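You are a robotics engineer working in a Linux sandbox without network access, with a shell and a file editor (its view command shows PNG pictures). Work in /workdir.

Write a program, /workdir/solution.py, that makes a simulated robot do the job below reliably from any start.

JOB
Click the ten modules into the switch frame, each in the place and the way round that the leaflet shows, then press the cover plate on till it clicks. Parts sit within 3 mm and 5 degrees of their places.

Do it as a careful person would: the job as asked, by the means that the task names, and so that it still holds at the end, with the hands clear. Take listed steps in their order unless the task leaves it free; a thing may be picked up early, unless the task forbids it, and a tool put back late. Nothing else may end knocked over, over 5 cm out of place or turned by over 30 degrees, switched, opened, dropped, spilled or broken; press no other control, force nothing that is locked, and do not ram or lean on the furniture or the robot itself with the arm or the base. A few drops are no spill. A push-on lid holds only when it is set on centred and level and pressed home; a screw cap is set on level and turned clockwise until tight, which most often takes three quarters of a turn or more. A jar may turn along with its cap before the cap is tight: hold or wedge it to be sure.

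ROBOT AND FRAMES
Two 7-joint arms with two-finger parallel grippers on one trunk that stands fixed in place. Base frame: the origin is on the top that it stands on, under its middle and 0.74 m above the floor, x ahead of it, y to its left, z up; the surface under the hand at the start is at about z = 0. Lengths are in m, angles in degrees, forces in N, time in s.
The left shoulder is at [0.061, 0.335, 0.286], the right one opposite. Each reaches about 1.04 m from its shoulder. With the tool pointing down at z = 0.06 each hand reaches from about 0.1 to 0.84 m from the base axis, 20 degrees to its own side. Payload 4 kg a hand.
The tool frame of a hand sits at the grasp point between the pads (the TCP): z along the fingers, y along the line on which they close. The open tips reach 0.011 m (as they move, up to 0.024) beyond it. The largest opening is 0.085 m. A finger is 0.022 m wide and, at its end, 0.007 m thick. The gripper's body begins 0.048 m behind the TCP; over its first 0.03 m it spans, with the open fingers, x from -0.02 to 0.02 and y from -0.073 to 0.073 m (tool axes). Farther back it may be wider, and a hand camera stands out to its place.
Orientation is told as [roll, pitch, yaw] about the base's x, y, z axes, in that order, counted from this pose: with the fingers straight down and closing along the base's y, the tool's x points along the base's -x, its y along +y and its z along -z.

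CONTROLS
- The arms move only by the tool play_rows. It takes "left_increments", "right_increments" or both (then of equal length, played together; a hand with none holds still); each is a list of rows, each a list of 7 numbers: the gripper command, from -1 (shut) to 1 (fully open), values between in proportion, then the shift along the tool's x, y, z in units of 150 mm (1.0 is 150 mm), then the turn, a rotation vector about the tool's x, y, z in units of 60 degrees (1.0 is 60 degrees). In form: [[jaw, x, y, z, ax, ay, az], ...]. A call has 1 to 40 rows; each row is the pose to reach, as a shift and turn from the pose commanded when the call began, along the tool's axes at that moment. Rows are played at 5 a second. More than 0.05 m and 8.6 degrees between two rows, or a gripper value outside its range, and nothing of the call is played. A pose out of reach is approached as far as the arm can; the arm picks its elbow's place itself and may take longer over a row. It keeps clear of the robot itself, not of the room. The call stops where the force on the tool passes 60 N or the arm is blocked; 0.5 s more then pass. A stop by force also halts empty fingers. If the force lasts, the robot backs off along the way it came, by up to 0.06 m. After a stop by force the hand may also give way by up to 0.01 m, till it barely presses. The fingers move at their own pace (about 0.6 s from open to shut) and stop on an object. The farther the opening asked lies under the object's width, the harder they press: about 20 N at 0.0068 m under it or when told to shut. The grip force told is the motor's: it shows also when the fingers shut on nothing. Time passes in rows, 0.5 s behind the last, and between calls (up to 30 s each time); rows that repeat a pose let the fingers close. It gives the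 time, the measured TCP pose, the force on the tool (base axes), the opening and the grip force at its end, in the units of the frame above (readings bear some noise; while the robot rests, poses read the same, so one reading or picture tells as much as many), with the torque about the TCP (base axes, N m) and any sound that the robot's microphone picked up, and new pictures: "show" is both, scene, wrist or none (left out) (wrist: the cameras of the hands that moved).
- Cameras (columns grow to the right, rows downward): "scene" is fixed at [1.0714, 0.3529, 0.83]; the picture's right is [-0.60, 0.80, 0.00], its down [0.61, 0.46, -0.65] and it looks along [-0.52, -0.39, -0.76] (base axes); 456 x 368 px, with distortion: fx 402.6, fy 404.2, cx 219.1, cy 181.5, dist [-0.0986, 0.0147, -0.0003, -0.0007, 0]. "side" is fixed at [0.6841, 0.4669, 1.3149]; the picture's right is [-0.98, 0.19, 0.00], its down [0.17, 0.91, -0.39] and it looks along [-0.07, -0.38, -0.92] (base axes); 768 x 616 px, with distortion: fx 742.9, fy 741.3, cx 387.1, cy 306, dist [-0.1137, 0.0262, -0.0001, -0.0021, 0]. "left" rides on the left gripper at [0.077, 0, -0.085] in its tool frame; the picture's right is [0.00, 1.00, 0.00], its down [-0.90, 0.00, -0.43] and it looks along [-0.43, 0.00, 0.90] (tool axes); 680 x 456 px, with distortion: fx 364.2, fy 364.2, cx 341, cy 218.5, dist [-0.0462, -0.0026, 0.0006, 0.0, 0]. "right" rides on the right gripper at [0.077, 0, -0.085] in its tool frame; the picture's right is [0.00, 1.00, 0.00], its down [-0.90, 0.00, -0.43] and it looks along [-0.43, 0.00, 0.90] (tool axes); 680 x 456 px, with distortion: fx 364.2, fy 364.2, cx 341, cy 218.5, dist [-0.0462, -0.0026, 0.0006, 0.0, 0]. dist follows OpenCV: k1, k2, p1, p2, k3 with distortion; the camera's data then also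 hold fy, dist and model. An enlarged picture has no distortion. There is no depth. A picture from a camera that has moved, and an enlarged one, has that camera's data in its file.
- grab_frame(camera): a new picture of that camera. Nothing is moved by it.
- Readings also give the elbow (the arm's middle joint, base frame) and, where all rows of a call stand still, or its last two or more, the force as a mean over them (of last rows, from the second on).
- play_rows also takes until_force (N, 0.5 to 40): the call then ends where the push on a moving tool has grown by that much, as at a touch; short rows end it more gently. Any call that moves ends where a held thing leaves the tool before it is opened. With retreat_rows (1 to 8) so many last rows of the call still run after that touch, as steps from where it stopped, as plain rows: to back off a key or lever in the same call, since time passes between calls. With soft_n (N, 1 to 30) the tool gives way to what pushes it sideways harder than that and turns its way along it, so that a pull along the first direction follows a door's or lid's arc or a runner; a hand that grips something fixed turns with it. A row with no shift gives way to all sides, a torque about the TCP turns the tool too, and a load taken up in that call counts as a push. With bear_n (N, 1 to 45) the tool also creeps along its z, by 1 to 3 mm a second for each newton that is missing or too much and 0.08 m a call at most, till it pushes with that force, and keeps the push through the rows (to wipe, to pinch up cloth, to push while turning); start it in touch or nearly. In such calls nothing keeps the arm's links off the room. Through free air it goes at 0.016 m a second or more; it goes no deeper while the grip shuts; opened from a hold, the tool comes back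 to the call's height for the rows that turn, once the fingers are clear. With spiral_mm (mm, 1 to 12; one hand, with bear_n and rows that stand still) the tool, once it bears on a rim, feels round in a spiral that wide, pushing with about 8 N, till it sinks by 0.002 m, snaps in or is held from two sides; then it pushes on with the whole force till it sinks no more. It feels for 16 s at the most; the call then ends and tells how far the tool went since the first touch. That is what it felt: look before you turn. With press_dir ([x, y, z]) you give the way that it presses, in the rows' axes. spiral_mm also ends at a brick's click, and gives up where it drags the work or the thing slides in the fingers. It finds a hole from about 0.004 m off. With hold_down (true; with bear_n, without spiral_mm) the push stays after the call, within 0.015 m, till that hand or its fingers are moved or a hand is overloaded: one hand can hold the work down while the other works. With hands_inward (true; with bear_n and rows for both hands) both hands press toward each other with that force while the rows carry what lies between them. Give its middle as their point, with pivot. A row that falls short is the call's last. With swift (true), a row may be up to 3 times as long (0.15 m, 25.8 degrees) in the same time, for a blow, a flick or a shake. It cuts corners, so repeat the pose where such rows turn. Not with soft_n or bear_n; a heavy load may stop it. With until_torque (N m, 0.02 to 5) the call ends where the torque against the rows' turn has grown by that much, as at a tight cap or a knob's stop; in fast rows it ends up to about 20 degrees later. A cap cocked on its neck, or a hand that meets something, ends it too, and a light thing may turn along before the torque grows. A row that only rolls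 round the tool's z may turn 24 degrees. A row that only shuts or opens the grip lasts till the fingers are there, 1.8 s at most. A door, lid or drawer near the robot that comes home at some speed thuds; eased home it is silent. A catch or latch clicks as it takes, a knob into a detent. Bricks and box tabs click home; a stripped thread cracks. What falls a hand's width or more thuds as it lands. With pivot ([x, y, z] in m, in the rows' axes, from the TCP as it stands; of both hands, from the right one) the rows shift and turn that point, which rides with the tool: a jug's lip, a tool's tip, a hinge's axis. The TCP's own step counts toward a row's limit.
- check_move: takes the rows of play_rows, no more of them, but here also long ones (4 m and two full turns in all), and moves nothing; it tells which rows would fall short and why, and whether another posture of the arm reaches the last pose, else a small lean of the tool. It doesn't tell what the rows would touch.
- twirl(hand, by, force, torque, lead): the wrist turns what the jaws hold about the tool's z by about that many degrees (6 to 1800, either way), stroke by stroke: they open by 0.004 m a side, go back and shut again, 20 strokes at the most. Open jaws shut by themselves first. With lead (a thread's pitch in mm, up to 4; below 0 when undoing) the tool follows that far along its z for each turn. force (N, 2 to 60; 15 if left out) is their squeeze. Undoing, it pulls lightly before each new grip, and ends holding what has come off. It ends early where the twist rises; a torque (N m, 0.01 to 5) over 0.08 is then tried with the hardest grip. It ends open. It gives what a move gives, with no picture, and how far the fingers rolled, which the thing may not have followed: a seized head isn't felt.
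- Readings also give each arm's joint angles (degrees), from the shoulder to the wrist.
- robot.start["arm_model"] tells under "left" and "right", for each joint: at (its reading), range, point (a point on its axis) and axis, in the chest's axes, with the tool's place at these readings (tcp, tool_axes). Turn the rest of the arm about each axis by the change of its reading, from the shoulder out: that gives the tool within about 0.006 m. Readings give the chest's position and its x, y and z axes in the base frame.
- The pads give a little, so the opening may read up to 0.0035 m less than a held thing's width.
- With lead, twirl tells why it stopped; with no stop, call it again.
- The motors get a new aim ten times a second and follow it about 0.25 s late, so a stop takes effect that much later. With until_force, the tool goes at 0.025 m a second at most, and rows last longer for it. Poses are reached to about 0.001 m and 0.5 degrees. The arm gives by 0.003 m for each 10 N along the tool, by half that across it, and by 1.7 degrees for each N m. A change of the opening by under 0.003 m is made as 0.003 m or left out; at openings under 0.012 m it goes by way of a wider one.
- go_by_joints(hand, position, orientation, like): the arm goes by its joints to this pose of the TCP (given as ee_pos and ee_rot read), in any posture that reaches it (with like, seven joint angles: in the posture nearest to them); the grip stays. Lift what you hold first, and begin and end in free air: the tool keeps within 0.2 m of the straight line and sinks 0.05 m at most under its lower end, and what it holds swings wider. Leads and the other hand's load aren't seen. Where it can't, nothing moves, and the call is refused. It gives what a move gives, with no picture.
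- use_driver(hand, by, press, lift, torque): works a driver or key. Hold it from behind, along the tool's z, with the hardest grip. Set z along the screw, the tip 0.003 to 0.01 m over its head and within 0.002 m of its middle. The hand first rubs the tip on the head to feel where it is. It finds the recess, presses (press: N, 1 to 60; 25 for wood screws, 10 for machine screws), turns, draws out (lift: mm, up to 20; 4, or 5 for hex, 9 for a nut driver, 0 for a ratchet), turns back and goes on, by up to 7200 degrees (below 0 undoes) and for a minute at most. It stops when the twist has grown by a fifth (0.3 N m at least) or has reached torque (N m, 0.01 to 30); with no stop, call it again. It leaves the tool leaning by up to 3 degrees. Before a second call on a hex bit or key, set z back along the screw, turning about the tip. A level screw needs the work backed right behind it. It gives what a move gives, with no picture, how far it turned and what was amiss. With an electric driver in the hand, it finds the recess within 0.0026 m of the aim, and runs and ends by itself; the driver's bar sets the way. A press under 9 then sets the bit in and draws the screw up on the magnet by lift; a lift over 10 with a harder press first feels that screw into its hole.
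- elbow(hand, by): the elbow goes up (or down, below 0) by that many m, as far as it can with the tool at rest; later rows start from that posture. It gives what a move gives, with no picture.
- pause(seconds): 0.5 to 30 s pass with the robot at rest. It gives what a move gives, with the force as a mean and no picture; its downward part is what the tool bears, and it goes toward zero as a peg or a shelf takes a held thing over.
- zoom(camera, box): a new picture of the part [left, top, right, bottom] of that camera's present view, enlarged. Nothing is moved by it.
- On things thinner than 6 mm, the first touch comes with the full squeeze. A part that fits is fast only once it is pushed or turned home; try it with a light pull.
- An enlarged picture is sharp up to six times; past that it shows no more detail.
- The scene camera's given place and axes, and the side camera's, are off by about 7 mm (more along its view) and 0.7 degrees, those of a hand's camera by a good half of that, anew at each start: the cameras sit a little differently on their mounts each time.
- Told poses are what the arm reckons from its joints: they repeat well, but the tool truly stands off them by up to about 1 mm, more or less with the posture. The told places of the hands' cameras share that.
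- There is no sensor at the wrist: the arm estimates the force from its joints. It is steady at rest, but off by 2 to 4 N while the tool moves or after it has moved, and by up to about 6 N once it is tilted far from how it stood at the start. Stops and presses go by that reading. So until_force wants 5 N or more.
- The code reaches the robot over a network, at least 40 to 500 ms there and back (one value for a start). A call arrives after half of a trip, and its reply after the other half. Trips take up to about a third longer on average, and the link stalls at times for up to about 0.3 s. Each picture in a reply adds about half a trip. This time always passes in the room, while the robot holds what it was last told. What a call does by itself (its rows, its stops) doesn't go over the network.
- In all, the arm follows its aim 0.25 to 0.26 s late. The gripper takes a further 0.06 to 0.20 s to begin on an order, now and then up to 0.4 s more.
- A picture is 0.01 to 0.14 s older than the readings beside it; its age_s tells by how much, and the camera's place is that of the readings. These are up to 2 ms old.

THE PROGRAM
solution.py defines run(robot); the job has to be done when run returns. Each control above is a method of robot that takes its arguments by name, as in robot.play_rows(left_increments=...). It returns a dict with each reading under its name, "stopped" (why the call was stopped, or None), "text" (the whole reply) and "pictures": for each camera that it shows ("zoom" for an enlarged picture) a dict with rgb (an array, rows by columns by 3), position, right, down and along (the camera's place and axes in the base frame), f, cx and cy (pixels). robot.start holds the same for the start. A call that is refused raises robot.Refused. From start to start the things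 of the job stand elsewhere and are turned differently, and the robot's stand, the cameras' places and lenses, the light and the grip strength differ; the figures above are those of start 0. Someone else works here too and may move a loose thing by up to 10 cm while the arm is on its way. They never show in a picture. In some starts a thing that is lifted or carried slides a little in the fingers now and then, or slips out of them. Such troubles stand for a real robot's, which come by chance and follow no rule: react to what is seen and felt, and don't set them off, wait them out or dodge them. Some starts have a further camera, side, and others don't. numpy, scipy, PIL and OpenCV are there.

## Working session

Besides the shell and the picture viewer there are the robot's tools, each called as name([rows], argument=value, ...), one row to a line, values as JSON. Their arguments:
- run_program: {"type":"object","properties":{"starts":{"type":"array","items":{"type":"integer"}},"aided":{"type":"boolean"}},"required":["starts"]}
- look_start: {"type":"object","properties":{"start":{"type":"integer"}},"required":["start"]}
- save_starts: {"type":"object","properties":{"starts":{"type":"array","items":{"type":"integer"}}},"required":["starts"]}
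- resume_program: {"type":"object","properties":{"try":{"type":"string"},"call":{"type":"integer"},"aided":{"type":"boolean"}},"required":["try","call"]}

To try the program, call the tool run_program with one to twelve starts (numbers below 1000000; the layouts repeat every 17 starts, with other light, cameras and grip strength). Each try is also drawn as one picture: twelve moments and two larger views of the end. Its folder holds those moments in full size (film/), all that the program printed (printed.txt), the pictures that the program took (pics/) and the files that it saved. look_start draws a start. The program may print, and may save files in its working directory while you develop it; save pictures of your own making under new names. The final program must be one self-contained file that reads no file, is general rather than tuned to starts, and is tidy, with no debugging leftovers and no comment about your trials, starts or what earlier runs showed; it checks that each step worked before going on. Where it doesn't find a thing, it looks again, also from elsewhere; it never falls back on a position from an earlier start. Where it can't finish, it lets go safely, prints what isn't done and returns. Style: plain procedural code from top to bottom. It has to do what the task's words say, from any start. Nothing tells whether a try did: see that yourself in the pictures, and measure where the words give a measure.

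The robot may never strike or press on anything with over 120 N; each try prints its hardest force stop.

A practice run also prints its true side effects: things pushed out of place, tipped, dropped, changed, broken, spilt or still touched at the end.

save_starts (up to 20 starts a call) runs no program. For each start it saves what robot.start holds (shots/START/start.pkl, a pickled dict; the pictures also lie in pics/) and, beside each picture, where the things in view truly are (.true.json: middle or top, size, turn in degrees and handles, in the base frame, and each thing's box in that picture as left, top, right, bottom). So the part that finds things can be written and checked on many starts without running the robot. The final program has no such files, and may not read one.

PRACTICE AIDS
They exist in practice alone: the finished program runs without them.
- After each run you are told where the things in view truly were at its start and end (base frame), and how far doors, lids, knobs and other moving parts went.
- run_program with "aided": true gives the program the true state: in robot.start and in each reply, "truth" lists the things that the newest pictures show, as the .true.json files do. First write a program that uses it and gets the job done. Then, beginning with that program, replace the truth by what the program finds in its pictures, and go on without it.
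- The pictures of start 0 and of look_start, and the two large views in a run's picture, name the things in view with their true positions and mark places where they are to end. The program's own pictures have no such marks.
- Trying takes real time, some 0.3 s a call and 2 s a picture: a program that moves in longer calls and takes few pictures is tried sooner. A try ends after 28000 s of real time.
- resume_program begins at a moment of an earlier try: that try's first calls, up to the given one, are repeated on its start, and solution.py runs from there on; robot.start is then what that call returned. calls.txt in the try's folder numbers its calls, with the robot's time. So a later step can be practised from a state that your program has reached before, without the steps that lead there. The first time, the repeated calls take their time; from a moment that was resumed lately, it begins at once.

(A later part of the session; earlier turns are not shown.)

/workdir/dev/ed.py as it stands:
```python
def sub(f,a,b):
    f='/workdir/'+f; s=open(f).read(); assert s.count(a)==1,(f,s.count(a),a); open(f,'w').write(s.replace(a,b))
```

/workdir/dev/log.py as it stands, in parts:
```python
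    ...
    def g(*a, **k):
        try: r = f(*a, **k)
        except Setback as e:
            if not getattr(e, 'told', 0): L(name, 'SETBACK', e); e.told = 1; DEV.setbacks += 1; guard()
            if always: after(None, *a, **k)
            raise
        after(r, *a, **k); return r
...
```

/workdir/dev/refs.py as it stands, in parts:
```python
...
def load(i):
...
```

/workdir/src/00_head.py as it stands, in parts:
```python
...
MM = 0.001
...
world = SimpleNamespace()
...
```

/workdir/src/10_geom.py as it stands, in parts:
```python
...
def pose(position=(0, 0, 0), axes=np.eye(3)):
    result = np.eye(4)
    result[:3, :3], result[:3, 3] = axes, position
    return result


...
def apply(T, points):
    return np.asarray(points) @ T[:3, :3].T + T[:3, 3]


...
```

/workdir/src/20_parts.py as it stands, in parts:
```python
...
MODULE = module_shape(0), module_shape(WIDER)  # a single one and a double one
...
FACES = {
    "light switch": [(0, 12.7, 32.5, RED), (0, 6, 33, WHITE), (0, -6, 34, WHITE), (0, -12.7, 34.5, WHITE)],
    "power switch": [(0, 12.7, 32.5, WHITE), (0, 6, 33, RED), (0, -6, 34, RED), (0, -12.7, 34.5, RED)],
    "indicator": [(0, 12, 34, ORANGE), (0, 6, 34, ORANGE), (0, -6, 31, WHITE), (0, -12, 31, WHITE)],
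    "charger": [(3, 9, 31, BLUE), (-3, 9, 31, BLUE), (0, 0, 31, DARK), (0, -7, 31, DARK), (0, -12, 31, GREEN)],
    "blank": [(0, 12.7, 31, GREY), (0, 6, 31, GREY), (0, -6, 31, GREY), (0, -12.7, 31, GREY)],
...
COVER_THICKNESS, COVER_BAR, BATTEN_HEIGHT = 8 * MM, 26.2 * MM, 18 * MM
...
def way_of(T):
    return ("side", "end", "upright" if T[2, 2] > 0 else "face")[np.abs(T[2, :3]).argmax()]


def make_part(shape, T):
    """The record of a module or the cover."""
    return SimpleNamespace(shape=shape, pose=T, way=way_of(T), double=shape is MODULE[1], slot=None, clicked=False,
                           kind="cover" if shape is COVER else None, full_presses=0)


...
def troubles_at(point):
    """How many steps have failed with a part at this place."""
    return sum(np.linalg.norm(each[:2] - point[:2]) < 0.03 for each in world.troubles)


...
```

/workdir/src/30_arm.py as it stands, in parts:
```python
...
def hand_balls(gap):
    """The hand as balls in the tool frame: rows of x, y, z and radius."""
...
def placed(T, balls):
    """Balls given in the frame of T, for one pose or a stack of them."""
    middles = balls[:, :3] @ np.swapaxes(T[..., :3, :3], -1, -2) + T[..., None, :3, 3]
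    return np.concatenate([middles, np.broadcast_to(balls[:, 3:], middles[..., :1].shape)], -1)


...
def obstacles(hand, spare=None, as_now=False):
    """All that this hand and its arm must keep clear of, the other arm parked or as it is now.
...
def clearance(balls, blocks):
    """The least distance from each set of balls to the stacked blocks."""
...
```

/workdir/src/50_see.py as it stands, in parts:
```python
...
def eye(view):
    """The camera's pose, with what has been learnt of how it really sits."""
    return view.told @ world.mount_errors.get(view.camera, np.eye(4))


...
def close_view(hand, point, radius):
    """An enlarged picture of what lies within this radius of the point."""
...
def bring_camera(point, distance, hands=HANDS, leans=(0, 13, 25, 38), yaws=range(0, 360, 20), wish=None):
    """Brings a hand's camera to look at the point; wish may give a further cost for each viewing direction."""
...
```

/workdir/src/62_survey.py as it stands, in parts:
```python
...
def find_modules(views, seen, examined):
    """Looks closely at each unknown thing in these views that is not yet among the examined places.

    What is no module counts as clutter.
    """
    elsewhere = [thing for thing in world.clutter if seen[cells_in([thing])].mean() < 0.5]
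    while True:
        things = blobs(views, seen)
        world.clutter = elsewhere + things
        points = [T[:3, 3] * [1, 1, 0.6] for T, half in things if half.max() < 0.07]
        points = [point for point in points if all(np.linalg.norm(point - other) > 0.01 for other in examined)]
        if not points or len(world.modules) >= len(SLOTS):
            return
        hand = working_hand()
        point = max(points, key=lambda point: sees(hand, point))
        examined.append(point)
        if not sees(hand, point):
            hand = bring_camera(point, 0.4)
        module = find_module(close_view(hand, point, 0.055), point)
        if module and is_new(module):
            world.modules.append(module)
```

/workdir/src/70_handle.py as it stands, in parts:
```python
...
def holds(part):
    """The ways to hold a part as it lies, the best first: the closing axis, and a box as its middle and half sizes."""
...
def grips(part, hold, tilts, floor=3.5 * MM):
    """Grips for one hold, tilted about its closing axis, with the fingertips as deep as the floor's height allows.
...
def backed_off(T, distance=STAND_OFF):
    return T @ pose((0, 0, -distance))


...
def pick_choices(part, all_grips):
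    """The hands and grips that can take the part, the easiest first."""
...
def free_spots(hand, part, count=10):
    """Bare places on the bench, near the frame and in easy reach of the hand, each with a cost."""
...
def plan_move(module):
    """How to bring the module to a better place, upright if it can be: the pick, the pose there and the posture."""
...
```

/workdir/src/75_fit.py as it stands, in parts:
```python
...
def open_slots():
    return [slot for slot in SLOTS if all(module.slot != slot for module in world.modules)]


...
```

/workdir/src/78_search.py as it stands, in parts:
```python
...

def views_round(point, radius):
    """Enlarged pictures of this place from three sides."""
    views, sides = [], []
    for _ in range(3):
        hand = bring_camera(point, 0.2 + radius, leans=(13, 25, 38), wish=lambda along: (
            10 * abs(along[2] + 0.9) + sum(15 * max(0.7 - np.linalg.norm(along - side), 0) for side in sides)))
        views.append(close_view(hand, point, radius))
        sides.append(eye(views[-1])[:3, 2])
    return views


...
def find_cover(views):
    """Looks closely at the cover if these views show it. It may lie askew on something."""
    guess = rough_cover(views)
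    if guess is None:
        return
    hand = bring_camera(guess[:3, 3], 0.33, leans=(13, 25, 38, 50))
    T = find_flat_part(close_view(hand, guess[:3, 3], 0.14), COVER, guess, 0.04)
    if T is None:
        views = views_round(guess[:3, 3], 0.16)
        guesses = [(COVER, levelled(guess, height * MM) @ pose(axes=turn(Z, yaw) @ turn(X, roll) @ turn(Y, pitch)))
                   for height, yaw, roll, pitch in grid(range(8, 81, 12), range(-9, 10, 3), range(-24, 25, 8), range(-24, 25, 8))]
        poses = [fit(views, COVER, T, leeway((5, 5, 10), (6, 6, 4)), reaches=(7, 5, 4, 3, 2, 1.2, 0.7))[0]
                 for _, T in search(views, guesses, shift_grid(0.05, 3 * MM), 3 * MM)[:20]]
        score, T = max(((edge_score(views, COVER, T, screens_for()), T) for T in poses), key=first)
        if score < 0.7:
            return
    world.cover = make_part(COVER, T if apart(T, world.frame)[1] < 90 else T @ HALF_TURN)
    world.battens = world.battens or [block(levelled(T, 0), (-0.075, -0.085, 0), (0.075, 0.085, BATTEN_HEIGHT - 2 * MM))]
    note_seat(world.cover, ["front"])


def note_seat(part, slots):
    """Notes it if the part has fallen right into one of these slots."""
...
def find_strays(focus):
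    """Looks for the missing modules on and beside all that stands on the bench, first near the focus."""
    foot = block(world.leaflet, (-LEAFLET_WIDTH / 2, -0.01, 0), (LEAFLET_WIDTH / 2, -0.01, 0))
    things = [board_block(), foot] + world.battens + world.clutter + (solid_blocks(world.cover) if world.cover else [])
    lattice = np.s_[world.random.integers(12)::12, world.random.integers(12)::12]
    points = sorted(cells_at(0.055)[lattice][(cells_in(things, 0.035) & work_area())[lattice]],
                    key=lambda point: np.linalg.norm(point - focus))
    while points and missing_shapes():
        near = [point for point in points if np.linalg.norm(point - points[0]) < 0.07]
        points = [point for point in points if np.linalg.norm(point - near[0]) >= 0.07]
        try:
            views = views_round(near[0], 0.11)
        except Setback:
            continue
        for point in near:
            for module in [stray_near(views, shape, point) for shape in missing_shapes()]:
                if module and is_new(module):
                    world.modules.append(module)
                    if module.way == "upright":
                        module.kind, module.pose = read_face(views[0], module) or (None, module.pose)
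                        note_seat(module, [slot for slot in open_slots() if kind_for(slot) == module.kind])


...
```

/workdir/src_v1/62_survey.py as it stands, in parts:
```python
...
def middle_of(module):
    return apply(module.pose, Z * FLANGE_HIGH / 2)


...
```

```bash
cd /workdir && cat src/75_fit* src/80_cover* src/90_run*; cat dev/log.py dev/aid.py dev/drop.py dev/build.py
```

```text
# ---------------------------------------------------------------- putting the modules into the frame

HOVER = FLANGE_LOW + 0.016  # this far above its seat a module clears its neighbours


def seat(frame, slot):
    """The pose of a part that is home in this slot; the cover's slot is the front."""
    if slot == "front":
        return frame @ pose(COVER_THICKNESS * Z)
    return frame @ pose(np.array([SLOT_X[slot[1]], ROW_Y[slot[0]], 0]) * MM - FLANGE_LOW * Z)


def kind_for(slot):
    return LEAFLET_ROWS[slot[0]][slot[1]]


def open_slots():
    return [slot for slot in SLOTS if all(module.slot != slot for module in world.modules)]


def plan_fit(module, slot):
    """The pick and the posture over the slot for an upright module, or None. The pads stay above the flange's foot."""
    all_grips = list(grips(module, holds(module)[0], range(-24, 25, 8), module.pose[2, 3] + FLANGE_LOW + 1.5 * MM))
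    choices = []
    for pick in pick_choices(module, all_grips):
        T = seat(world.frame, slot) @ pick.pose
        posture, cost = reach_cost(pick.hand, T, shifted(T, STAND_OFF * Z), pick.blocks, pick.posture, least_bend=30)
        if cost < np.inf and clearance(placed(T, body_balls(pick.gap)), pick.blocks) > 0.008:
            choices.append((pick.cost + cost + abs(pick.tilt) / 8, pick, posture))
    return min(choices, key=first)[1:] if choices else None


def frame_as_seen(hand):
    """The frame's pose in a picture taken from where the hand is, so that the errors of the arm cancel out."""
    view = close_view(hand, world.frame[:3, 3], 0.13)
    shape = frame_shape([module.slot for module in world.modules])
    loose = [each for part in parts() if part.slot not in SLOTS for each in solid_blocks(part)]
    frame, match = fit([view], shape, world.frame, leeway((2, 2, 1.5), (0.4, 0.4, 0.5)), reaches=(2.5, 2, 1.5, 1, 0.7, 0.4),
                       screens=stacked(grown(loose, MM) + leaflet_blocks()))
    return frame if support(match) > 0.6 and match.visible.sum() > 30 else world.frame


def enter_slot(slot):
    """Lowers the load into the slot, as far as it goes without force."""
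    load = world.load
    for _ in range(3):
        slide_exactly(load.hand, shifted(seat(world.frame, slot), HOVER * Z) @ np.linalg.inv(load.held))
        planned = load.held
        if not measure_load() or apart(load.held, planned)[1] > 12 or apart(load.held, planned)[0] > 8 * MM:
            raise Setback("the module has slid in the fingers")
        T = seat(frame_as_seen(load.hand), slot) @ np.linalg.inv(load.held)
        slide_exactly(load.hand, shifted(T, HOVER * Z))
        height = lower(load.hand, shifted(T, 1.5 * MM * Z))
        follow_load()
        if height < 8 * MM:
            return
        rise(load.hand, HOVER - height)
    raise Setback("the module does not enter its slot")


def fit_module(module, slot, pick, posture):
    pick_up(module, pick)
    carry(seat(world.frame, slot), posture)
    clicks = world.clicks
    enter_slot(slot)
    let_go(pick.hand, 0.008)
    module.slot, module.pose, module.clicked = slot, seat(world.frame, slot), world.clicks > clicks
    rise(pick.hand, STAND_OFF)
    check_seat(pick.hand, module)


def check_seat(hand, part):
    """Makes sure by a look that the part lies in its slot, the right way round, and returns its seat as seen."""
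    target = seat(frame_as_seen(hand), part.slot)
    view = close_view(hand, middle_of(part), part.shape.radius + 0.02)
    T, match = fit([view], part.shape, shifted(target, 2 * MM * Z), leeway((1, 1, 2), (1, 1, 1)), screens=screens_for(part))
    right = support(match) > 0.6
    if part is not world.cover:
        kind, T = read_face(view, make_part(part.shape, T)) or (None, T)
        right = right if kind is None else kind == part.kind
    if not right or apart(T, target)[0] > 5.5 * MM or apart(T, target)[1] > 3:
        forget(part)
        raise Setback(f"the {part.kind} does not lie in its place")
    return target


def plan_press(point):
    """The hand, its pose with the shut fingertips on this point of the frame's front, and its posture before."""
    choices = []
    for hand in HANDS:
        blocks = obstacles(hand)
        for yaw, tilt in grid((0, 180), range(-24, 25, 8)):
            axes = world.frame[:3, :3] @ turn(Z, yaw) @ turn(Y, tilt) @ DOWN
            low_side = -np.sign(axes[2, 0].round(2)) * axes[:, 0]
            T = pose(point - axes[:, 2] * tip_depth(0) - low_side * [5 * MM, 5 * MM, PAD_HALF_WIDTH], axes)
            posture, cost = reach_cost(hand, T, shifted(T, STAND_OFF * Z), blocks, joints(hand), least_bend=35)
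            if clearance(placed(T, body_balls(0)), blocks) > 0.008:
                choices.append((cost + abs(tilt) / 8 + 2 * (hand in world.parked), hand, T, posture))
    return cheapest(choices, "no hand can press there")[1:]


def click_in(part):
    """Presses on the middle of the part with shut fingers, harder and harder, until it clicks."""
    top = 0 if part is world.cover else KNOBS.get(part.kind, (0, 0, 31))[2] * MM
    hand, T, posture = plan_press(apply(part.pose, top * Z))
    take_turn(hand)
    travel(hand, shifted(T, STAND_OFF * Z), posture)
    T = shifted(T, (check_seat(hand, part) - part.pose)[:3, 3])
    slide(hand, shifted(T, 0.015 * Z), gap=0)
    clicks = world.clicks
    if lower(hand, shifted(T, -2 * MM * Z)) < 10 * MM:
        for force in (25, 35, 45):
            if world.clicks == clicks:
                slide(hand, rest=9, bear_n=force, press_dir=(-tool(hand)[2, :3]).tolist())
        part.full_presses += 1
    part.clicked = world.clicks > clicks or part.full_presses > 2
    rise(hand, STAND_OFF + T[2, 3] - tool(hand)[2, 3])


def work_on(module, slots):
    """Takes the module one step further: upright, known, into one of these slots."""
    if module.way != "upright" or not lies_flat(module):
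        move_module(module)
    elif module.kind is None:
        identify(module)
    else:
        slot = next(slot for slot in slots if kind_for(slot) == module.kind)
        plan = plan_fit(module, slot)
        if plan:
            fit_module(module, slot, *plan)
        else:
            world.troubles.append(middle_of(module))
            move_module(module)


# ---------------------------------------------------------------- putting the cover on

COVER_RELEASE = 4 * MM  # how far the fingers open to let the cover go


def release_pose(target, held):
    """The tool pose over the cover's target at which the fingers, in its windows, just clear the modules."""
    T, blocks = target @ np.linalg.inv(held), stacked([each for module in world.modules for each in part_blocks(module)])
    poses = np.array([shifted(T, lift * MM * Z) for lift in range(10, 40)])
    rooms = [clearance(placed(poses, hand_balls(COVER_BAR + spare)), blocks) for spare in (0, COVER_RELEASE)]
    return poses[np.argmax(np.min(rooms, 0) > MM)]


def plan_cover():
    """How to take the cover by its middle bar and bring it over the frame: the pick, its target and the posture."""
    cover = world.cover
    choices = []
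    for hold in holds(cover):
        underside = apply(cover.pose, hold[1])[2] - COVER_THICKNESS / 2
        all_grips = list(grips(cover, hold, range(-45, 46, 5), max(underside + 0.7 * MM, 2 * MM)))
        for pick, flip in product(pick_choices(cover, all_grips), (pose(), HALF_TURN)):
            target = seat(world.frame, "front") @ flip
            T = release_pose(target, np.linalg.inv(pick.pose))
            posture, cost = reach_cost(pick.hand, T, shifted(target, STAND_OFF * Z) @ pick.pose, pick.blocks, pick.posture)
            drop = (T - target @ pick.pose)[2, 3]
            cost += abs(pick.tilt) / 15 + drop / (4 * MM) + abs(hold[1][0]) / 0.015 + 20 * (flip is HALF_TURN)
            choices.append((pick.cost + cost, pick, target, posture))
    return cheapest(choices, "no hand can bring the cover to the frame")[1:]


def fit_cover():
    """Holds the cover just over the modules, lines it up and lets it down round them."""
    cover = world.cover
    pick, target, posture = plan_cover()
    hand = pick.hand
    pick_up(cover, pick)
    carry(target, posture)
    for height in (0.03, 0.012):
        if not measure_load():
            raise Setback("the cover has slid in the fingers")
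        slide_exactly(hand, shifted(release_pose(target, world.load.held), height * Z))
    measure_load()
    T = release_pose(target, world.load.held)
    slide_exactly(hand, frame_as_seen(hand) @ np.linalg.inv(world.frame) @ T, step=0.005)
    follow_load()
    let_go(hand, COVER_RELEASE)
    cover.slot, cover.pose = "front", seat(world.frame, "front")
    rise(hand, STAND_OFF)
    check_seat(hand, cover)


# ---------------------------------------------------------------- the job

def set_up(robot):
    """Fills the world from the robot's start, and returns the start's pictures as views."""
    start = robot.start
    vars(world).update(
        robot=robot, now=dict(start), random=np.random.default_rng(1), parked=set(), cameras={}, mount_errors={},
        arms={hand: read_arm(start["arm_model"][hand], start["chest position"]) for hand in HANDS},
        gaps=dict.fromkeys(HANDS, FULL_OPENING), wood={}, wood_counts={}, wood_colours={}, clicks=0, load=None,
        parking={}, bare=np.zeros(CELLS.shape[:2], bool), lost_at=None, leaflet=None, wall=None, bench=None, frame=None,
        cover=None, battens=[], modules=[], clutter=[], troubles=[])
    views = [make_view(camera, picture) for camera, picture in start["pictures"].items()]
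    for view in views:
        learn_wood(view)
        if view.camera in HANDS:
            world.cameras[view.camera] = SimpleNamespace(mount=np.linalg.inv(tool(view.camera)) @ view.told,
                                                         f=view.f, centre=view.centre, size=view.open.shape[::-1])
    return views


def look_round(views):
    """Finds the leaflet and the wall, if need be in further views with the hands turned where they are."""
    for yaw in (40, -80, 40):
        try:
            return find_leaflet(views)
        except Setback:
            for hand in HANDS:
                slide(hand, nudged(tool(hand), np.array([0, 0, 0.02, 0, 0, np.radians(yaw)])))
                views.append(wide_view(hand))
    return find_leaflet(views)


def recover():
    """After a setback: empties the working hand and draws it back into free air."""
    hand = working_hand()
    for _ in range(3):
        try:
            if world.load:
                follow_load()
                put_back()
            elif clearance(placed(tool(hand), hand_balls(opening(hand))), obstacles(hand)) < 0.015:
                rise(hand, STAND_OFF)
            return
        except Setback:
            continue
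    if world.load:
        lower(hand, shifted(tool(hand), -middle_of(world.load.part)[2] * Z), force=8)
        forget(world.load.part)
        let_go(hand, 0.008)
        rise(hand, STAND_OFF)


def next_step():
    """One step of the job: the top row, the bottom row, then the cover, each part clicked home before the next."""
    slots = [slot for slot in open_slots() if slot[0] == open_slots()[0][0]]
    useful = [module for module in world.modules if module.slot is None and module.kind in [None, *map(kind_for, slots)]]
    unclicked = [part for part in parts() if part.slot and not part.clicked]
    if world.lost_at is not None:
        focus, world.lost_at = world.lost_at, None
        find_parts(focus)
    elif not (unclicked or (useful if slots else world.cover)):
        world.modules = [module for module in world.modules if module.slot]
        find_parts(world.frame[:3, 3])
    else:
        place = tool(working_hand())[:3, 3]
        part = min(unclicked or (useful if slots else [world.cover]),
                   key=lambda each: failures(each) - 0.5 * (each.way == "upright") + np.linalg.norm(middle_of(each) - place))
        place = middle_of(part)
        try:
            if unclicked:
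                click_in(part)
            elif slots:
                work_on(part, slots)
            else:
                fit_cover()
        except Setback:
            world.troubles.append(place)
            raise


def still_to_do():
    done = [part.slot for part in parts() if part.clicked]
    return ([f"the {kind_for(slot)} in row {slot[0] + 1}, place {slot[1] + 1}" for slot in SLOTS if slot not in done]
            + ["the cover plate"] * ("front" not in done))


def run(robot):
    try:
        look_round(set_up(robot))
        world.parking = {hand: parking_posture(hand) for hand in HANDS}
        find_frame()
        for _ in range(110):
            try:
                if still_to_do():
                    next_step()
            except Setback:
                recover()
        park(working_hand())
    except Setback as setback:
        print(f"Stopped: {setback}.")
    if still_to_do():
        print("Not clicked in:", "; ".join(still_to_do()))
import pickle, time as _time, functools, traceback, sys, glob
DEV = SimpleNamespace(n=0, out=open('calls.pk', 'wb') if __name__ != 'replay' else None, k=0, dir='.', j=[], verbose=True, view=None, fit=None)
def _pack(r):
    r = dict(r); r['pictures'] = {c: dict(p, rgb=cv2.imencode('.png', p['rgb'], [cv2.IMWRITE_PNG_COMPRESSION, 1])[1]) for c, p in (r.get('pictures') or {}).items()}
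    return r
np.set_printoptions(legacy='1.25', suppress=True, linewidth=200)
DEV.log = open('log.txt', 'w') if DEV.out else sys.stdout
def L(*a): print('[%d %.0fs]' % (DEV.n, world.now['t']), *a, file=DEV.log, flush=True)
def P(T): return '(%.1f %.1f %.1f | %.1f %.1f)' % (*T[:3, 3] * 1e3, heading(T[:, 0]) if abs(T[2, 0]) < .7 else heading(T[:, 1]) - 90, np.degrees(np.arccos(np.clip(abs(T[2, 2]), 0, 1))))
def M(m): return '%s/%s%s %s' % (m.kind, m.way, '2' if m.double else '', P(m.pose))
_command = command
DEV.t0 = _time.time(); DEV.setbacks = 0; DEV.limit = 2700
def guard():
    if _time.time() - DEV.t0 > DEV.limit or DEV.setbacks > 40: raise RuntimeError('dev guard')
def command(name, **a):
    guard()
    try: r = _command(name, **a)
    except Setback as e:
        L('REFUSED', e)
        if DEV.out: pickle.dump((name, a, str(e)), DEV.out)
        raise
    DEV.n += 1
    if DEV.out: pickle.dump((name, a, _pack(r)), DEV.out); DEV.out.flush()
    extra = [l for l in r['text'].split('\n') if not l.startswith(('t:', 'left', 'right', 'chest'))]
    if name not in ('zoom', 'grab_frame') and (extra or r['stopped']): L(name, r['stopped'] and r['stopped'][:90], [e[:90] for e in extra if not e.startswith('stopped')])
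    return r
def show(view, items, tag):
    im = np.uint8(np.clip(view.rgb[:, :, ::-1] * (110 / np.median(view.rgb.max(2))) ** .7, 0, 255)); im[view.open == 0] //= 2
    for shape, T, m in items:
        px, _, vis = edge_pixels(view, shape, T)
        for k, u in enumerate(px):
            if (m.visible if m else vis)[k]: cv2.circle(im, u.round().astype(int).tolist(), 1, (0, 255, 0) if m is None or m.weights[k] > .25 else (0, 0, 255), -1)
    DEV.k += 1; cv2.imwrite('%s/v%03d_%d_%s.jpg' % (DEV.dir, DEV.n, DEV.k, tag), im, [cv2.IMWRITE_JPEG_QUALITY, 80])
def checkpoint(tag):
    w = {k: v for k, v in vars(world).items() if k != 'robot'}
    pickle.dump(w, open('%s/w%03d_%s.pk' % (DEV.dir, DEV.n, tag), 'wb'))
def wrap(name, after, always=False):
    f = globals()[name]
    def g(*a, **k):
        try: r = f(*a, **k)
        except Setback as e:
            if not getattr(e, 'told', 0): L(name, 'SETBACK', e); e.told = 1; DEV.setbacks += 1; guard()
            if always: after(None, *a, **k)
            raise
        after(r, *a, **k); return r
    globals()[name] = g
_cv = close_view
def close_view(*a): DEV.view = _cv(*a); return DEV.view
wrap('fit', lambda r, views, shape, *a, **k: setattr(DEV, 'fit', (shape, *r)))
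def top(n=3): j = sorted(DEV.j, key=lambda x: -x[0] - x[1])[:n]; DEV.j = []; return j
def _fm(r, view, point, *a, **k):
    L('module near', point[:2].round(3), r and M(r), 'judged', top()); show(view, [(r.shape, r.pose, None)] if r else [], 'mod')
wrap('judge', lambda r, *a: DEV.j.append(tuple(round(float(x), 2) for x in r)))
wrap('find_module', _fm)
def _ff(r, view, shape, *a):
    L('flat', r is not None, P(DEV.fit[1]), round(support(DEV.fit[2]), 2)); show(view, [DEV.fit], 'flat')
wrap('find_flat_part', _ff)
wrap('calibrate', lambda r, h: L('cal', h, P(world.frame), (world.mount_errors[h][:3, 3] * 1e3).round(2), Rotation.from_matrix(world.mount_errors[h][:3, :3]).as_rotvec(degrees=True).round(2)))
wrap('wide_view', lambda r, h: show(r, [], 'wide'))
wrap('plan_way', lambda r, h, goal, *a, **k: len(r) > 2 and L(' vias', len(r) - 2))
wrap('travel', lambda r, h, T, q, *a, **k: L(' travel', h, P(T), 'q', q.round(), 'dq', np.abs(joints(h) - q).max().round(1)))
def _la(r, hand, m, *a):
    L('again', M(m), 'judged', top()); show(DEV.view, [(m.shape, m.pose, None)], 'again')
wrap('look_again', _la, True)
_ml = measure_load
def measure_load():
    ld = world.load; held = ld.held; DEV.j = []; r = _ml(); m = ld.part; view = DEV.view
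    d = ld.held @ np.linalg.inv(held); c = np.array([0, 0, .018]); match = match_edges(view, m.shape, m.pose, .0005)
    L('held: slip', ((apply(d, c) - c) * 1e3).round(1), Rotation.from_matrix(d[:3, :3]).as_rotvec(degrees=True).round(1), r, 'like %.2f sup %.2f' % (max(j[0] for j in DEV.j), support(match)), 'gap', opening(ld.hand), len(DEV.j)); DEV.j = []
    show(view, [(m.shape, m.pose, match)], 'held'); return r
def PK(p): return '%s tilt %d w %.1f gap %.1f cost %.1f' % (p.hand, p.tilt, p.width * 1e3, p.gap * 1e3, p.cost)
wrap('plan_move', lambda r, m: L('plan_move', M(m), PK(r[0]), '->', way_of(r[1]), P(r[1])))
wrap('plan_fit', lambda r, m, s: L('plan_fit', M(m), s, r and (PK(r[0]), r[1].round())))
wrap('plan_cover', lambda r: L('plan_cover', M(world.cover), PK(r[0]), (r[0].pose[:3, 3] * 1e3).round(1), r[2].round()))
wrap('plan_press', lambda r, p: L('plan_press', r[0], P(r[1]), r[2].round()))
def _sl(r, hand, T=None, *a, **k):
    k.pop('press_dir', 0)
    L(' slide', k, T is not None and ((tool(hand) - T)[:3, 3] * 1e3).round(1), 'z %.1f' % (tool(hand)[2, 3] * 1e3), 'F', r[hand + '_contact_force'], 'gap', opening(hand))
wrap('slide', _sl)
def _fs(r, hand, *a):
    _, T, m = DEV.fit; L('frame seen', r is not world.frame, ((T - world.frame)[:3, 3] * 1e3).round(1), '%.1f sup %.2f of %d' % (apart(T, world.frame)[1], support(m), m.visible.sum())); show(DEV.view, [DEV.fit], 'frame'); DEV.frame = r
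wrap('frame_as_seen', _fs)
def _cs(r, hand, m):
    _, T, match = DEV.fit; t = seat(DEV.frame, m.slot); L('seat', m.kind, r is not None, ((T - t)[:3, 3] * 1e3).round(1), '%.1f sup %.2f of %d' % (apart(T, t)[1], support(match), match.visible.sum()), DEV.face); show(DEV.view, [DEV.fit], 'seat')
wrap('check_seat', _cs, True)
wrap('read_face', lambda r, *a: setattr(DEV, 'face', r and r[0]))
wrap('click_in', lambda r, m: L('CLICK', m.kind, m.slot, m.clicked, m.full_presses))
wrap('next_step', lambda r: checkpoint('step'))
wrap('recover', lambda r: (L('recovered', world.load and 'LOADED'), checkpoint('recovered')))
wrap('find_parts', lambda r, f, **k: L('PARTS', len(world.modules), world.cover is not None, [(T[:2, 3].round(3), h[:2].round(3)) for T, h in world.clutter]))
DEV.es = []
wrap('edge_score', lambda r, m: DEV.es.append(round(float(r), 2)))
_ffn = find_fallen
def find_fallen(hand, guesses, radius):
    DEV.es = []; n = DEV.n; t = _time.process_time(); shape, T = guesses[-1]; checkpoint('tile') if not getattr(DEV, 'tiled', 0) > n - 12 else 0; DEV.tiled = n
    r = _ffn(hand, guesses, radius); e = DEV.es; two = DEV.n > n + 1
    L('fallen', n + 1, (apply(T, shape.middle) * 1e3).round().tolist(), len(guesses), r and M(r[0]), 'two views' * two, 'first', max(e[:8 if two else 99], default=0), 'last', two and max(np.add(e[-2::-2][:9], e[-1::-2][:9])), '%.1fs' % (_time.process_time() - t))
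    if r: show(r[1], [(r[0].shape, r[0].pose, match_edges(r[1], r[0].shape, r[0].pose, .0005, screens_for()))], 'stray')
    return r
wrap('note_seat', lambda r, m, s: L('note_seat', M(m), m.slot))
def resume(robot, path):
    begin(robot); vars(world).update(pickle.load(open(glob.glob('/workdir/runs/' + path + '*')[0], 'rb'))); world.robot = robot; world.now.update(robot.start)
    vars(world).setdefault('troubles', [])
    for p in parts(): p.shape = COVER if p.kind == 'cover' else MODULE[p.double]
def begin(robot):
    if DEV.out: pickle.dump(('start', {}, _pack(robot.start)), DEV.out)
_run = run
def run(robot):
    begin(robot)
    try: _run(robot)
    except Exception as e: L('CRASH', traceback.format_exc()); print('CRASH', repr(e)[:100])
    L('END', len(still_to_do()), 'wall %.0f cpu %.0f' % (_time.time() - DEV.t0, _time.process_time()))
# aided labelling: logs the truth and vetoes false finds
def true_things():
    t = world.now.get('truth') or []
    return t['things'] if isinstance(t, dict) else t
def true_near(p, cover=False):
    c = [(np.linalg.norm(np.subtract(t['centre'], p)), t['name'], t['centre'], t['yaw'], t['tilt']) for t in true_things() if 'centre' in t and (('cover' in t['name']) if cover else any(w in t['name'] for w in ('switch', 'module', 'regulator')) and 'frame' not in t['name'])]
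    return min(c, default=(9, None, None))
_ffa = find_fallen
def find_fallen(hand, guesses, radius):
    r = _ffa(hand, guesses, radius)
    if r:
        d = true_near(middle_of(r[0]), r[0].shape is COVER); L('TRUTH', 'ok' if d[0] < .009 else 'FALSE', round(d[0] * 1e3, 1), d[1:])
        if d[0] > .009: return None
    else:
        shape, T = guesses[-1]; p = apply(T, shape.middle)
        for t in true_things():
            if 'centre' in t and any(w in t['name'] for w in ('switch', 'module', 'regulator')) and 'frame' not in t['name'] and np.abs(np.subtract(t['centre'], p))[:2].max() < .03 and all(np.linalg.norm(middle_of(m) - t['centre']) > .015 for m in world.modules):
                L('TRUTH overlooked', t['name'], t['centre'], t['yaw'], t['tilt'])
    return r
_fst = find_strays
def find_strays(focus, radius):
    _fst(focus, radius)
    if len(world.modules) < 10: L('MISSED', radius, focus.round(3))
# stress test: lets loads fall over the frame, the board and the cover
DEV.rs = None; DEV.drops = 0; DEV.limit = 3000
_carry = carry
def carry(target, posture):
    if DEV.rs is None: DEV.rs = np.random.default_rng(int(world.frame[0, 3] * 1e7) % 100000)
    rs = DEV.rs; ld = world.load; cover = ld.part.shape is COVER
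    to_slot = target[2, 3] > .02
    if DEV.drops < 30 and rs.random() < (.7 if cover else .55 if to_slot else .12):
        u = rs.random()
        if cover: xy = rs.normal(0, .02, 2) + target[:2, 3] + rs.uniform(0, .9) ** 2 * (ld.part.pose - target)[:2, 3]
        elif u < .4 and to_slot: xy = target[:2, 3] + rs.normal(0, .005, 2)
        elif u < .88: xy = apply(world.frame, np.append(rs.uniform(-1, 1, 2) * [.11, .085], 0))[:2]
        else: xy = apply(world.cover.pose, np.append(rs.uniform(-1, 1, 2) * [.09, .075], 0))[:2]
        for k in range(12):
            t = nudged(pose((*xy, rs.uniform(.005, .04) + (.035 if cover else .012)), target[:3, :3]), np.r_[0, 0, 0, np.radians(rs.normal(0, (3, 3, 15) if cover else (6, 6, 10 + 5 * k)))])
            T = shifted(t, STAND_OFF * Z) @ np.linalg.inv(ld.held); q, c = best_posture(ld.hand, T, obstacles(ld.hand, ld.part), joints(ld.hand))
            if c < np.inf:
                _carry(t, q); DEV.drops += 1; DEV.setbacks -= 1; L('DROP', M(ld.part)); slide(ld.hand, gap=opening(ld.hand) + .012); slide(ld.hand, gap=0); follow_load()
    _carry(target, posture)
import glob,sys
def source(): return ''.join(open(f).read() for f in sorted(glob.glob('/workdir/src/*.py')))
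if __name__=='__main__':
    s=source()
    for f in sys.argv[1:]: s+='\n\n'+open(f).read()
    open('/workdir/solution.py','w').write(s); print(s.count('\n'),'lines')
```

```bash
cd /workdir && cat dev/s3.py dev/refs.py dev/collect.py dev/names.py dev/ed.py dev/rp.py dev/st.py; ls runs | tail -20; ls /tmp/cases.pk
```

```text
from refs import *
import time,rp
def same(A,B,shape): return min(apart(A,B@f)[1] for f in ([pose(axes=turn(Z,a)) for a in range(0,360,90)] if shape is MODULE[1] else [pose(),HALF_TURN]))
rs=np.random.default_rng(1)
def small(v,z):
    v.log,v.rgb=(cv2.GaussianBlur(cv2.resize(x,None,fx=z,fy=z,interpolation=cv2.INTER_AREA),(0,0),.55) for x in (v.log,v.rgb)); v.open=cv2.resize(v.open,v.log.shape[1::-1],interpolation=0); v.f*=z; v.centre=(v.centre+.5)*z-.5; return v
S=[]; _e=rp.edge_score
def es(*a): S.append(_e(*a)); return S[-1]
rp.edge_score=es
for i in ([int(a) for a in sys.argv[2:]] or range(int(sys.argv[1]),len(K),2)):
    k,V=load(i); shape=MODULE[k['truth']['size'][0]>.03]; c=apply(k['ref'],shape.middle); V=[small(v,.68) for v in V[1:][-3:]]; S.clear()
    m=stray_near(V,shape,np.append(c[:2]+rs.uniform(-.024,.024,2),.055))
    r='%d %.2f %s'%(i,max(S,default=0),m and 'err %.0f %.0f'%(np.linalg.norm(middle_of(m)-c)*1e3,same(m.pose,k['ref'],shape)))
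    m=make_part(shape,k['ref']); m.kind=[n for n in FACES if n[:5]==k['truth']['name'][:5]][0]; note_seat(m,open_slots()); world.modules.append(m); S.clear()
    stray_near(V,shape,np.append(c[:2]+rs.uniform(-.04,.04,2),.055)); m.kind=m.slot=None
    try: p,T,q=plan_move(m); pl=(m.way,p.tilt,round(p.width*1e3),way_of(T))
    except Setback as e: pl='NO PLAN '+m.way
    print(r,'neg %.2f'%max(S,default=0),pl,flush=True)
from rp import *
K=pickle.load(open('/tmp/cases.pk','rb')); ims=[]
ATT=[turn(Z, yaw) @ turn(X, tilt) @ turn(Z, spin) for tilt, yaw in grid(range(0, 181, 15), range(0, 360, 15)) for spin in np.linspace(0, 180, 1 + int(11.5 * np.sin(np.radians(tilt))), endpoint=False)]
def load(i):
    k=K[i]; state(k['run'],k['n']); keep=[]
    for m in world.modules:
        if m.slot=='gone':
            o=[j for j in K[:i] if j['run']==k['run'] and 'ref' in j and np.linalg.norm(np.subtract(j['truth']['centre'],m.pose[:3,3]+[0,0,.015]))<.002]
            if not o: continue
            m.pose=o[0]['ref']; m.slot=None; m.way=way_of(m.pose)
            if m.way=='upright': note_seat(m,[s for s in open_slots() if kind_for(s)==m.kind])
        keep.append(m)
    world.modules=keep
    return k,[view_at(k['C'],n) for n in sorted(k['C'])]
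if __name__=='__main__':
  for i in range(len(K)):
    k,V=load(i); t=k['truth']; shape=MODULE[t['size'][0]>.03]; c=np.array(t['centre']); R=[]; sc=screens_for(); V=V[1:]
    for A in ATT:
        if abs(np.degrees(np.arccos(A[2,2].clip(-1,1)))-t['tilt'])<9:
            T=pose(c-A[:,2]*t['size'][2]/2,A); R.append((sum(edge_score(match_edges(v,shape,T,.002,sc)) for v in V),T))
    R=[fit(V,shape,T,leeway((1,1,1),(6,6,6)),screens=sc)[0] for _,T in sorted(R,key=first)[::-1][:12]]
    s,T=max(((np.mean([edge_score(match_edges(v,shape,T,.0007,sc)) for v in V]),T) for T in R),key=first); k['ref']=T
    print(i,'%.2f'%s,((T[:3,3]+T[:3,2]*t['size'][2]/2-c)*1e3).round(1),round(np.degrees(np.arccos(T[2,2]))-t['tilt']),V[0].rgb.shape[:2],end=' | ')
  pickle.dump(K,open('/tmp/cases.pk','wb'))
# data collection (aided): drops modules on the frame, board and cover and looks at each from several sides
class Dropped(Setback): pass
_carry = carry
def name_of(m): return min((t for t in world.now['truth'] if 'centre' in t), key=lambda t: np.linalg.norm(middle_of(m) - t['centre']))['name']
def carry(target, posture):
    rs = DEV.rs; ld = world.load; to_slot = target[2, 3] > .02; m = ld.part
    if not DEV.drop or (not to_slot and rs.random() < .75): return _carry(target, posture)
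    for k in range(40):
        u = rs.random(); h = rs.uniform(0, .012); sd = (6, 6, 10 + 3 * k)
        if u < .25 and to_slot: xy = target[:2, 3] + rs.normal(0, .0015, 2); h = rs.uniform(-.004, .01); sd = (3, 3, 3)
        elif u < .5 and to_slot: xy = target[:2, 3] + rs.normal(0, .006, 2)
        elif u < .78: xy = apply(world.frame, np.append(rs.uniform(-1, 1, 2) * [.07, .055], 0))[:2]
        elif u < .9: xy = apply(world.frame, np.append(rs.choice([-1, 1]) * .105, [rs.uniform(-.07, .07), 0]))[:2]; h -= .03
        else: xy = apply(world.cover.pose, np.append(rs.uniform(-1, 1, 2) * [.07, .06], 0))[:2]; h -= .02
        if any(np.linalg.norm(middle_of(g)[:2] - xy) < .055 for g in DEV.gone): continue
        t = nudged(pose((*xy, target[2, 3] * (not to_slot) + .0684 + h), target[:3, :3]), np.r_[0, 0, 0, np.radians(rs.normal(0, sd))])
        T = shifted(t, .04 * Z) @ np.linalg.inv(ld.held); q, c = best_posture(ld.hand, T, obstacles(ld.hand, m), joints(ld.hand))
        if c == np.inf: continue
        _carry(shifted(t, -.02 * Z), q); lower(ld.hand, shifted(t, -.012 * Z) @ np.linalg.inv(ld.held), force=6); follow_load()
        before = middle_of(m); let_go(ld.hand, .012); rise(ld.hand, .08); slide(ld.hand, gap=0)
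        world.modules = [o for o in world.modules if o is not m]
        close_view(bring_camera(before, .4), before, .2)
        new = [t for t in world.now['truth'] if any(w in t['name'] for w in ('switch', 'module', 'regul')) and 'frame' not in t['name'] and all(np.linalg.norm(middle_of(o) - t['centre']) > .012 for o in world.modules + DEV.gone)]
        if new:
            t = min(new, key=lambda t: np.linalg.norm(before - t['centre'])); p = np.array(t['centre']); m.pose = pose(p - [0, 0, .015]); n0 = DEV.n; checkpoint('case')
            world.modules.append(m); m.slot = 'gone'
            if p[2] > .015 and np.linalg.norm(p - before) < .12:
                yaw = rs.uniform(0, 360)
                for dist, leans, dy in ((.38, (0, 13), 0), (.26, (25,), 0), (.26, (25,), 120), (.26, (25,), 240)):
                    try:
                        aim = p + np.append(rs.uniform(-.02, .02, 2), 0) * (dist > .3)
                        close_view(bring_camera(aim, dist, leans=leans, yaws=yaw + dy + np.arange(-45, 46, 15)), aim, .075)
                    except Setback: pass
                L('CASE', n0, DEV.n, t)
            DEV.gone.append(m)
        raise Dropped('dropped')
    return _carry(target, posture)
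def run(robot):
    begin(robot); DEV.gone = []; DEV.limit = 3300
    try:
        look_round(set_up(robot)); world.parking = {hand: parking_posture(hand) for hand in HANDS}; find_frame(); find_parts(world.frame[:3, 3], lost=False)
        DEV.rs = np.random.default_rng(int(world.frame[0, 3] * 1e7) % 100000); k = DEV.rs.integers(1, 5)
        for _ in range(30):
            left = [m for m in world.modules if m.slot is None and failures(m) < 2]
            if not left: break
            m = min(left, key=lambda m: name_of(m) not in ('light switch', 'fan regulator'))
            DEV.drop = sum(o.slot in SLOTS for o in world.modules) >= k
            try: p = middle_of(m); work_on(m, open_slots())
            except Dropped: pass
            except Setback: world.troubles.append(p); recover()
    except Exception as e: L('CRASH', traceback.format_exc()); print('CRASH', repr(e)[:100])
    L('END')
import sys, ast, builtins, symtable
from build import source
s=source(); t=symtable.symtable(s,'s','exec')
defined={x.get_name() for x in t.get_symbols() if x.is_assigned() or x.is_imported() or x.is_namespace()}|set(dir(builtins)); used=set()
def walk(t):
    for x in t.get_symbols():
        if x.is_referenced() and (x.is_global() or t.get_type()=='module'):
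            used.add(x.get_name())
            if x.get_name() not in defined: print('undefined',x.get_name(),'in',t.get_name())
    for c in t.get_children(): walk(c)
walk(t)
print('unused',sorted(defined-used-set(dir(builtins))), 'longest line', max(map(len,s.split('\n'))))
def sub(f,a,b):
    f='/workdir/'+f; s=open(f).read(); assert s.count(a)==1,(f,s.count(a),a); open(f,'w').write(s.replace(a,b))
import sys,pickle,glob,os
from build import source
exec(compile(source(),'src','exec'))
np.set_printoptions(legacy='1.25', suppress=True, linewidth=200)
def calls(run):
    out=[]; now={}
    with open(run+'/calls.pk','rb') as f:
        while True:
            try:
                n,a,r=pickle.load(f)
                if not isinstance(r,str): r=now=dict(now,**r)
                out.append((n,a,r))
            except EOFError: return out
def unpack(r): return dict(r,pictures={c:dict(p,rgb=cv2.imdecode(p['rgb'],1)) for c,p in r['pictures'].items()})
def good(run): return [c for c in calls(run) if not isinstance(c[2],str)]
def state(run,n):
    f=[w for w in sorted(glob.glob(run+'/w*.pk')) if int(os.path.basename(w)[1:].split('_')[0])<=n] or sorted(glob.glob(run+'/w*.pk'))[:1]
    vars(world).update(pickle.load(open(f[-1],'rb')))
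    world.random=np.random.default_rng(1)
    for p in parts(): p.shape = COVER if getattr(p,'kind',0) == 'cover' else MODULE[p.double]
def view_at(C,n):
    name,a,r=C[n]; r=unpack(r); world.now=dict(r); return make_view(a['camera'],r['pictures']['zoom' if name=='zoom' else a['camera']])
def draw(view,items=()):
    im = np.uint8(np.clip(view.rgb[:, :, ::-1] * (110 / np.median(view.rgb.max(2))) ** .7, 0, 255)); im[view.open == 0] //= 2
    for shape,T in items:
        m=match_edges(view,shape,T,.0005)
        for u,v,w in zip(m.pixels,m.visible,m.weights):
            if v: cv2.circle(im,u.round().astype(int).tolist(),1,(0,255,0) if w>.25 else (0,0,255),-1)
    return im
import sys,glob,re,collections
for d in sorted(glob.glob('/workdir/runs/%s*'%sys.argv[1])):
    s=open(d+'/log.txt').read(); c=collections.Counter(re.findall(r'SETBACK (.*)',s)); last=s.strip().split('\n')[-1]
    print(d.split('/')[-1], last[:100], 'left tool:',s.count('left the tool'), 'unheard:', len(re.findall(r'CLICK.*(False|True 3)',s)), dict(c))
010_start54321
011_start0
011_start16
011_start54321
012_start54321
013_start2
013_start3
013_start4
014_start2
014_start3
014_start4
015_start3
015_start5
015_start6
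015_start7
016_start10
016_start16
016_start4
016_start8
016_start9
/tmp/cases.pk
```

```bash
cd /workdir && cat > /tmp/e1.py <<'EOF'
import sys; sys.path.insert(0,'/workdir/dev')
from ed import sub
f='src/78_search.py'
sub(f,'''def views_round(point, radius):
    """Enlarged pictures of this place from three sides."""
    views, sides = [], []
    for _ in range(3):
        hand = bring_camera(point, 0.2 + radius, leans=(13, 25, 38), wish=lambda along: (
            10 * abs(along[2] + 0.9) + sum(15 * max(0.7 - np.linalg.norm(along - side), 0) for side in sides)))
        views.append(close_view(hand, point, radius))
        sides.append(eye(views[-1])[:3, 2])
    return views
''','''def views_round(points, radius):
    """For each of these places, which lie close together, enlarged pictures from three sides."""
    views, sides = [], []
    for _ in range(3):
        hand = bring_camera(np.mean(points, 0), 0.2 + radius, leans=(13, 25, 38), wish=lambda along: (
            10 * abs(along[2] + 0.9) + sum(15 * max(0.7 - np.linalg.norm(along - side), 0) for side in sides)))
        views.append([close_view(hand, point, radius) for point in points])
        sides.append(eye(views[-1][0])[:3, 2])
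    return list(zip(*views))
''')
sub(f,"views = views_round(guess[:3, 3], 0.16)","views = views_round([guess[:3, 3]], 0.16)[0]")
sub(f,"(-0.075, -0.085, 0), (0.075, 0.085, BATTEN_HEIGHT - 2 * MM)","(-0.054, -0.087, 0), (0.054, 0.087, BATTEN_HEIGHT - 2 * MM)")
sub(f,'''        try:
            views = views_round(near[0], 0.11)
        except Setback:
            continue
        for point in near:
            for module''','''        try:
            sights = views_round(near, 0.072)
        except Setback:
            continue
        for point, views in zip(near, sights):
            for module''')
sub('src/62_survey.py',"points = [T[:3, 3] * [1, 1, 0.6] for T, half in things if half.max() < 0.07]","points = [T[:3, 3] * [1, 1, 0.6] for T, half in things if half.max() < 0.07 and troubles_at(T[:3, 3]) < 3]")
EOF
python3 /tmp/e1.py; cat > /tmp/np.py <<'EOF'
import sys; sys.path.insert(0,'/workdir/dev')
from refs import *
import rp
for i in (0,9,24):
    k,V=load(i); shape=MODULE[k['truth']['size'][0]>.03]
    m=make_part(shape,k['ref']); world.modules.append(m)
    print(i,k['truth']['name'],m.way,(apply(np.linalg.inv(world.frame),middle_of(m))*1e3).round(1),[o.slot for o in world.modules if o.slot])
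    for h,hold in enumerate(holds(m)):
        G=list(grips(m,hold,range(-50,51,10))); bl=obstacles('left',m)
        best=max(((clearance(placed(backed_off(m.pose@g.pose,l),hand_balls(g.width)),bl),g.tilt,l) for g in G for l in g.shortfalls),default=None)
        print('  ',h,best,len(pick_choices(m,G)),max(len(g.shortfalls) for g in G))
EOF
python3 /tmp/np.py
```

```text
0 indicator module upright [-33.2 -36.1  -5.1] [(1, 0), (0, 0), (0, 1), (0, 2)]
   0 (0.0015822541932719752, 20, 0.006) 8 4
   1 (-0.003638309441815192, 0, 0.006) 0 7
   2 (-0.00022823120881922815, 0, 0.0) 0 1
   3 (-5.97730234107377e-05, 0, 0.0) 0 1
   4 (-0.005194952692504629, 10, 0.004) 0 3
   5 (-0.00523732305277683, 10, 0.004) 0 3
9 light switch upright [55.8 35.3 -4.6] [(0, 0), (0, 1), (0, 3), (0, 2)]
   0 (0.0013422247546797876, 20, 0.006) 8 4
   1 (-0.004473746393134075, 10, 0.006) 0 7
   2 (-0.0009548677298634911, 0, 0.0) 0 1
   3 (-0.0008919665479916079, 0, 0.0) 0 1
   4 (-0.005097808373536721, 0, 0.004) 0 3
   5 (-0.004361144709646596, 0, 0.004) 0 3
24 indicator module side [-188.1  127.7  -29.6] [(0, 2)]
   0 (-0.0075836181761948784, 0, 0.008) 0 5
   1 (-0.001124390023949224, 0, 0.012) 0 10
   2 (-0.009858834863318336, 0, 0.0) 0 1
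   3 (-0.007503760908953959, 0, 0.0) 0 1
   4 (-0.0014412978139338034, 0, 0.006) 0 4
   5 (-0.007287296492528865, 0, 0.006) 0 4
```

```bash
cd /workdir && cat > /tmp/np.py <<'EOF'
import sys; sys.path.insert(0,'/workdir/dev')
from refs import *
import rp
for i in (0,9,24):
    k,V=load(i); shape=MODULE[k['truth']['size'][0]>.03]
    m=make_part(shape,k['ref']); world.modules.append(m)
    print(world.bare.sum(), len(free_spots('left',m)))
    try: p,T,q=plan_move(m); print(p.tilt,p.gap,way_of(T))
    except Setback as e: print(e)
    m.kind=[n for n in FACES if n[:5]==k['truth']['name'][:5]][0]; note_seat(m,open_slots()); print(m.slot); m.kind=m.slot=None
    try: p,T,q=plan_move(m); print(p.tilt,p.gap,way_of(T))
    except Setback as e: print(e)
    for h,hold in enumerate(holds(m)[:1]):
        G=list(grips(m,hold,range(-50,51,10))); bl=obstacles('left',m)
        print([(round(clearance(placed(backed_off(m.pose@g.pose,l),hand_balls(g.width)),bl)*1e3,1),g.tilt,l) for g in G[::2] for l in g.shortfalls])
EOF
python3 /tmp/np.py
```

```text
33744 10
10 0.0596 upright
(1, 1)
no hand can move the module
[(-7.8, -50, 0.0), (-6.5, -50, 0.002), (-5.2, -50, 0.004), (-3.9, -50, 0.006), (-7.2, -40, 0.0), (-5.6, -40, 0.002), (-4.1, -40, 0.004), (-2.6, -40, 0.006), (-6.2, -30, 0.0), (-4.5, -30, 0.002), (-2.7, -30, 0.004), (-1.0, -30, 0.006), (-4.9, -20, 0.0), (-3.0, -20, 0.002), (-1.1, -20, 0.004), (0.7, -20, 0.006), (-3.3, -10, 0.0), (-1.3, -10, 0.002), (0.6, -10, 0.004), (0.7, -10, 0.006), (-1.5, 0, 0.0), (0.5, 0, 0.002), (0.5, 0, 0.004), (0.5, 0, 0.006), (-3.3, 10, 0.0), (-1.3, 10, 0.002), (0.3, 10, 0.004), (0.7, 10, 0.006), (-4.9, 20, 0.0), (-3.0, 20, 0.002), (-1.1, 20, 0.004), (0.7, 20, 0.006), (-6.2, 30, 0.0), (-4.5, 30, 0.002), (-2.7, 30, 0.004), (-1.0, 30, 0.006), (-7.2, 40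, 0.0), (-5.6, 40, 0.002), (-4.1, 40, 0.004), (-2.6, 40, 0.006), (-7.8, 50, 0.0), (-6.5, 50, 0.002), (-5.2, 50, 0.004), (-3.9, 50, 0.006)]
36749 10
10 0.0596 upright
(0, 4)
no hand can move the module
[(-7.8, -50, 0.0), (-6.5, -50, 0.002), (-5.2, -50, 0.004), (-3.9, -50, 0.006), (-7.2, -40, 0.0), (-5.6, -40, 0.002), (-4.1, -40, 0.004), (-2.6, -40, 0.006), (-6.2, -30, 0.0), (-4.5, -30, 0.002), (-2.7, -30, 0.004), (-1.0, -30, 0.006), (-4.9, -20, 0.0), (-3.0, -20, 0.002), (-1.1, -20, 0.004), (0.7, -20, 0.006), (-3.3, -10, 0.0), (-1.3, -10, 0.002), (0.6, -10, 0.004), (0.7, -10, 0.006), (-1.5, 0, 0.0), (0.5, 0, 0.002), (0.5, 0, 0.004), (0.5, 0, 0.006), (-3.3, 10, 0.0), (-1.3, 10, 0.002), (0.3, 10, 0.004), (0.7, 10, 0.006), (-4.9, 20, 0.0), (-3.0, 20, 0.002), (-1.1, 20, 0.004), (0.7, 20, 0.006), (-6.2, 30, 0.0), (-4.5, 30, 0.002), (-2.7, 30, 0.004), (-1.0, 30, 0.006), (-7.2, 40, 0.0), (-5.6, 40, 0.002), (-4.1, 40, 0.004), (-2.6, 40, 0.006), (-7.8, 50, 0.0), (-6.5, 50, 0.002), (-5.2, 50, 0.004), (-3.9, 50, 0.006)]
33134 10
no hand can move the module
None
no hand can move the module
[(-12.7, -50, 0.0), (-13.3, -50, 0.002), (-12.5, -50, 0.004), (-11.3, -50, 0.006), (-13.1, -40, 0.0), (-12.5, -40, 0.002), (-11.1, -40, 0.004), (-9.7, -40, 0.006), (-13.0, -30, 0.0), (-11.4, -30, 0.002), (-10.3, -30, 0.004), (-10.9, -30, 0.006), (-12.1, -20, 0.0), (-11.1, -20, 0.002), (-10.5, -20, 0.004), (-10.8, -20, 0.006), (-11.4, -10, 0.0), (-11.1, -10, 0.002), (-11.3, -10, 0.004), (-9.5, -10, 0.006), (-7.7, -10, 0.008), (-10.8, 0, 0.0), (-11.1, 0, 0.002), (-10.1, 0, 0.004), (-8.3, 0, 0.006), (-7.6, 0, 0.008), (-11.4, 10, 0.0), (-11.1, 10, 0.002), (-11.3, 10, 0.004), (-9.5, 10, 0.006), (-12.1, 20, 0.0), (-11.1, 20, 0.002), (-10.5, 20, 0.004), (-10.8, 20, 0.006), (-13.0, 30, 0.0), (-11.4, 30, 0.002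), (-10.3, 30, 0.004), (-10.9, 30, 0.006), (-13.1, 40, 0.0), (-12.5, 40, 0.002), (-11.1, 40, 0.004), (-9.7, 40, 0.006), (-45.0, 50, 0.0), (-44.1, 50, 0.002), (-43.1, 50, 0.004), (-42.1, 50, 0.006)]
```

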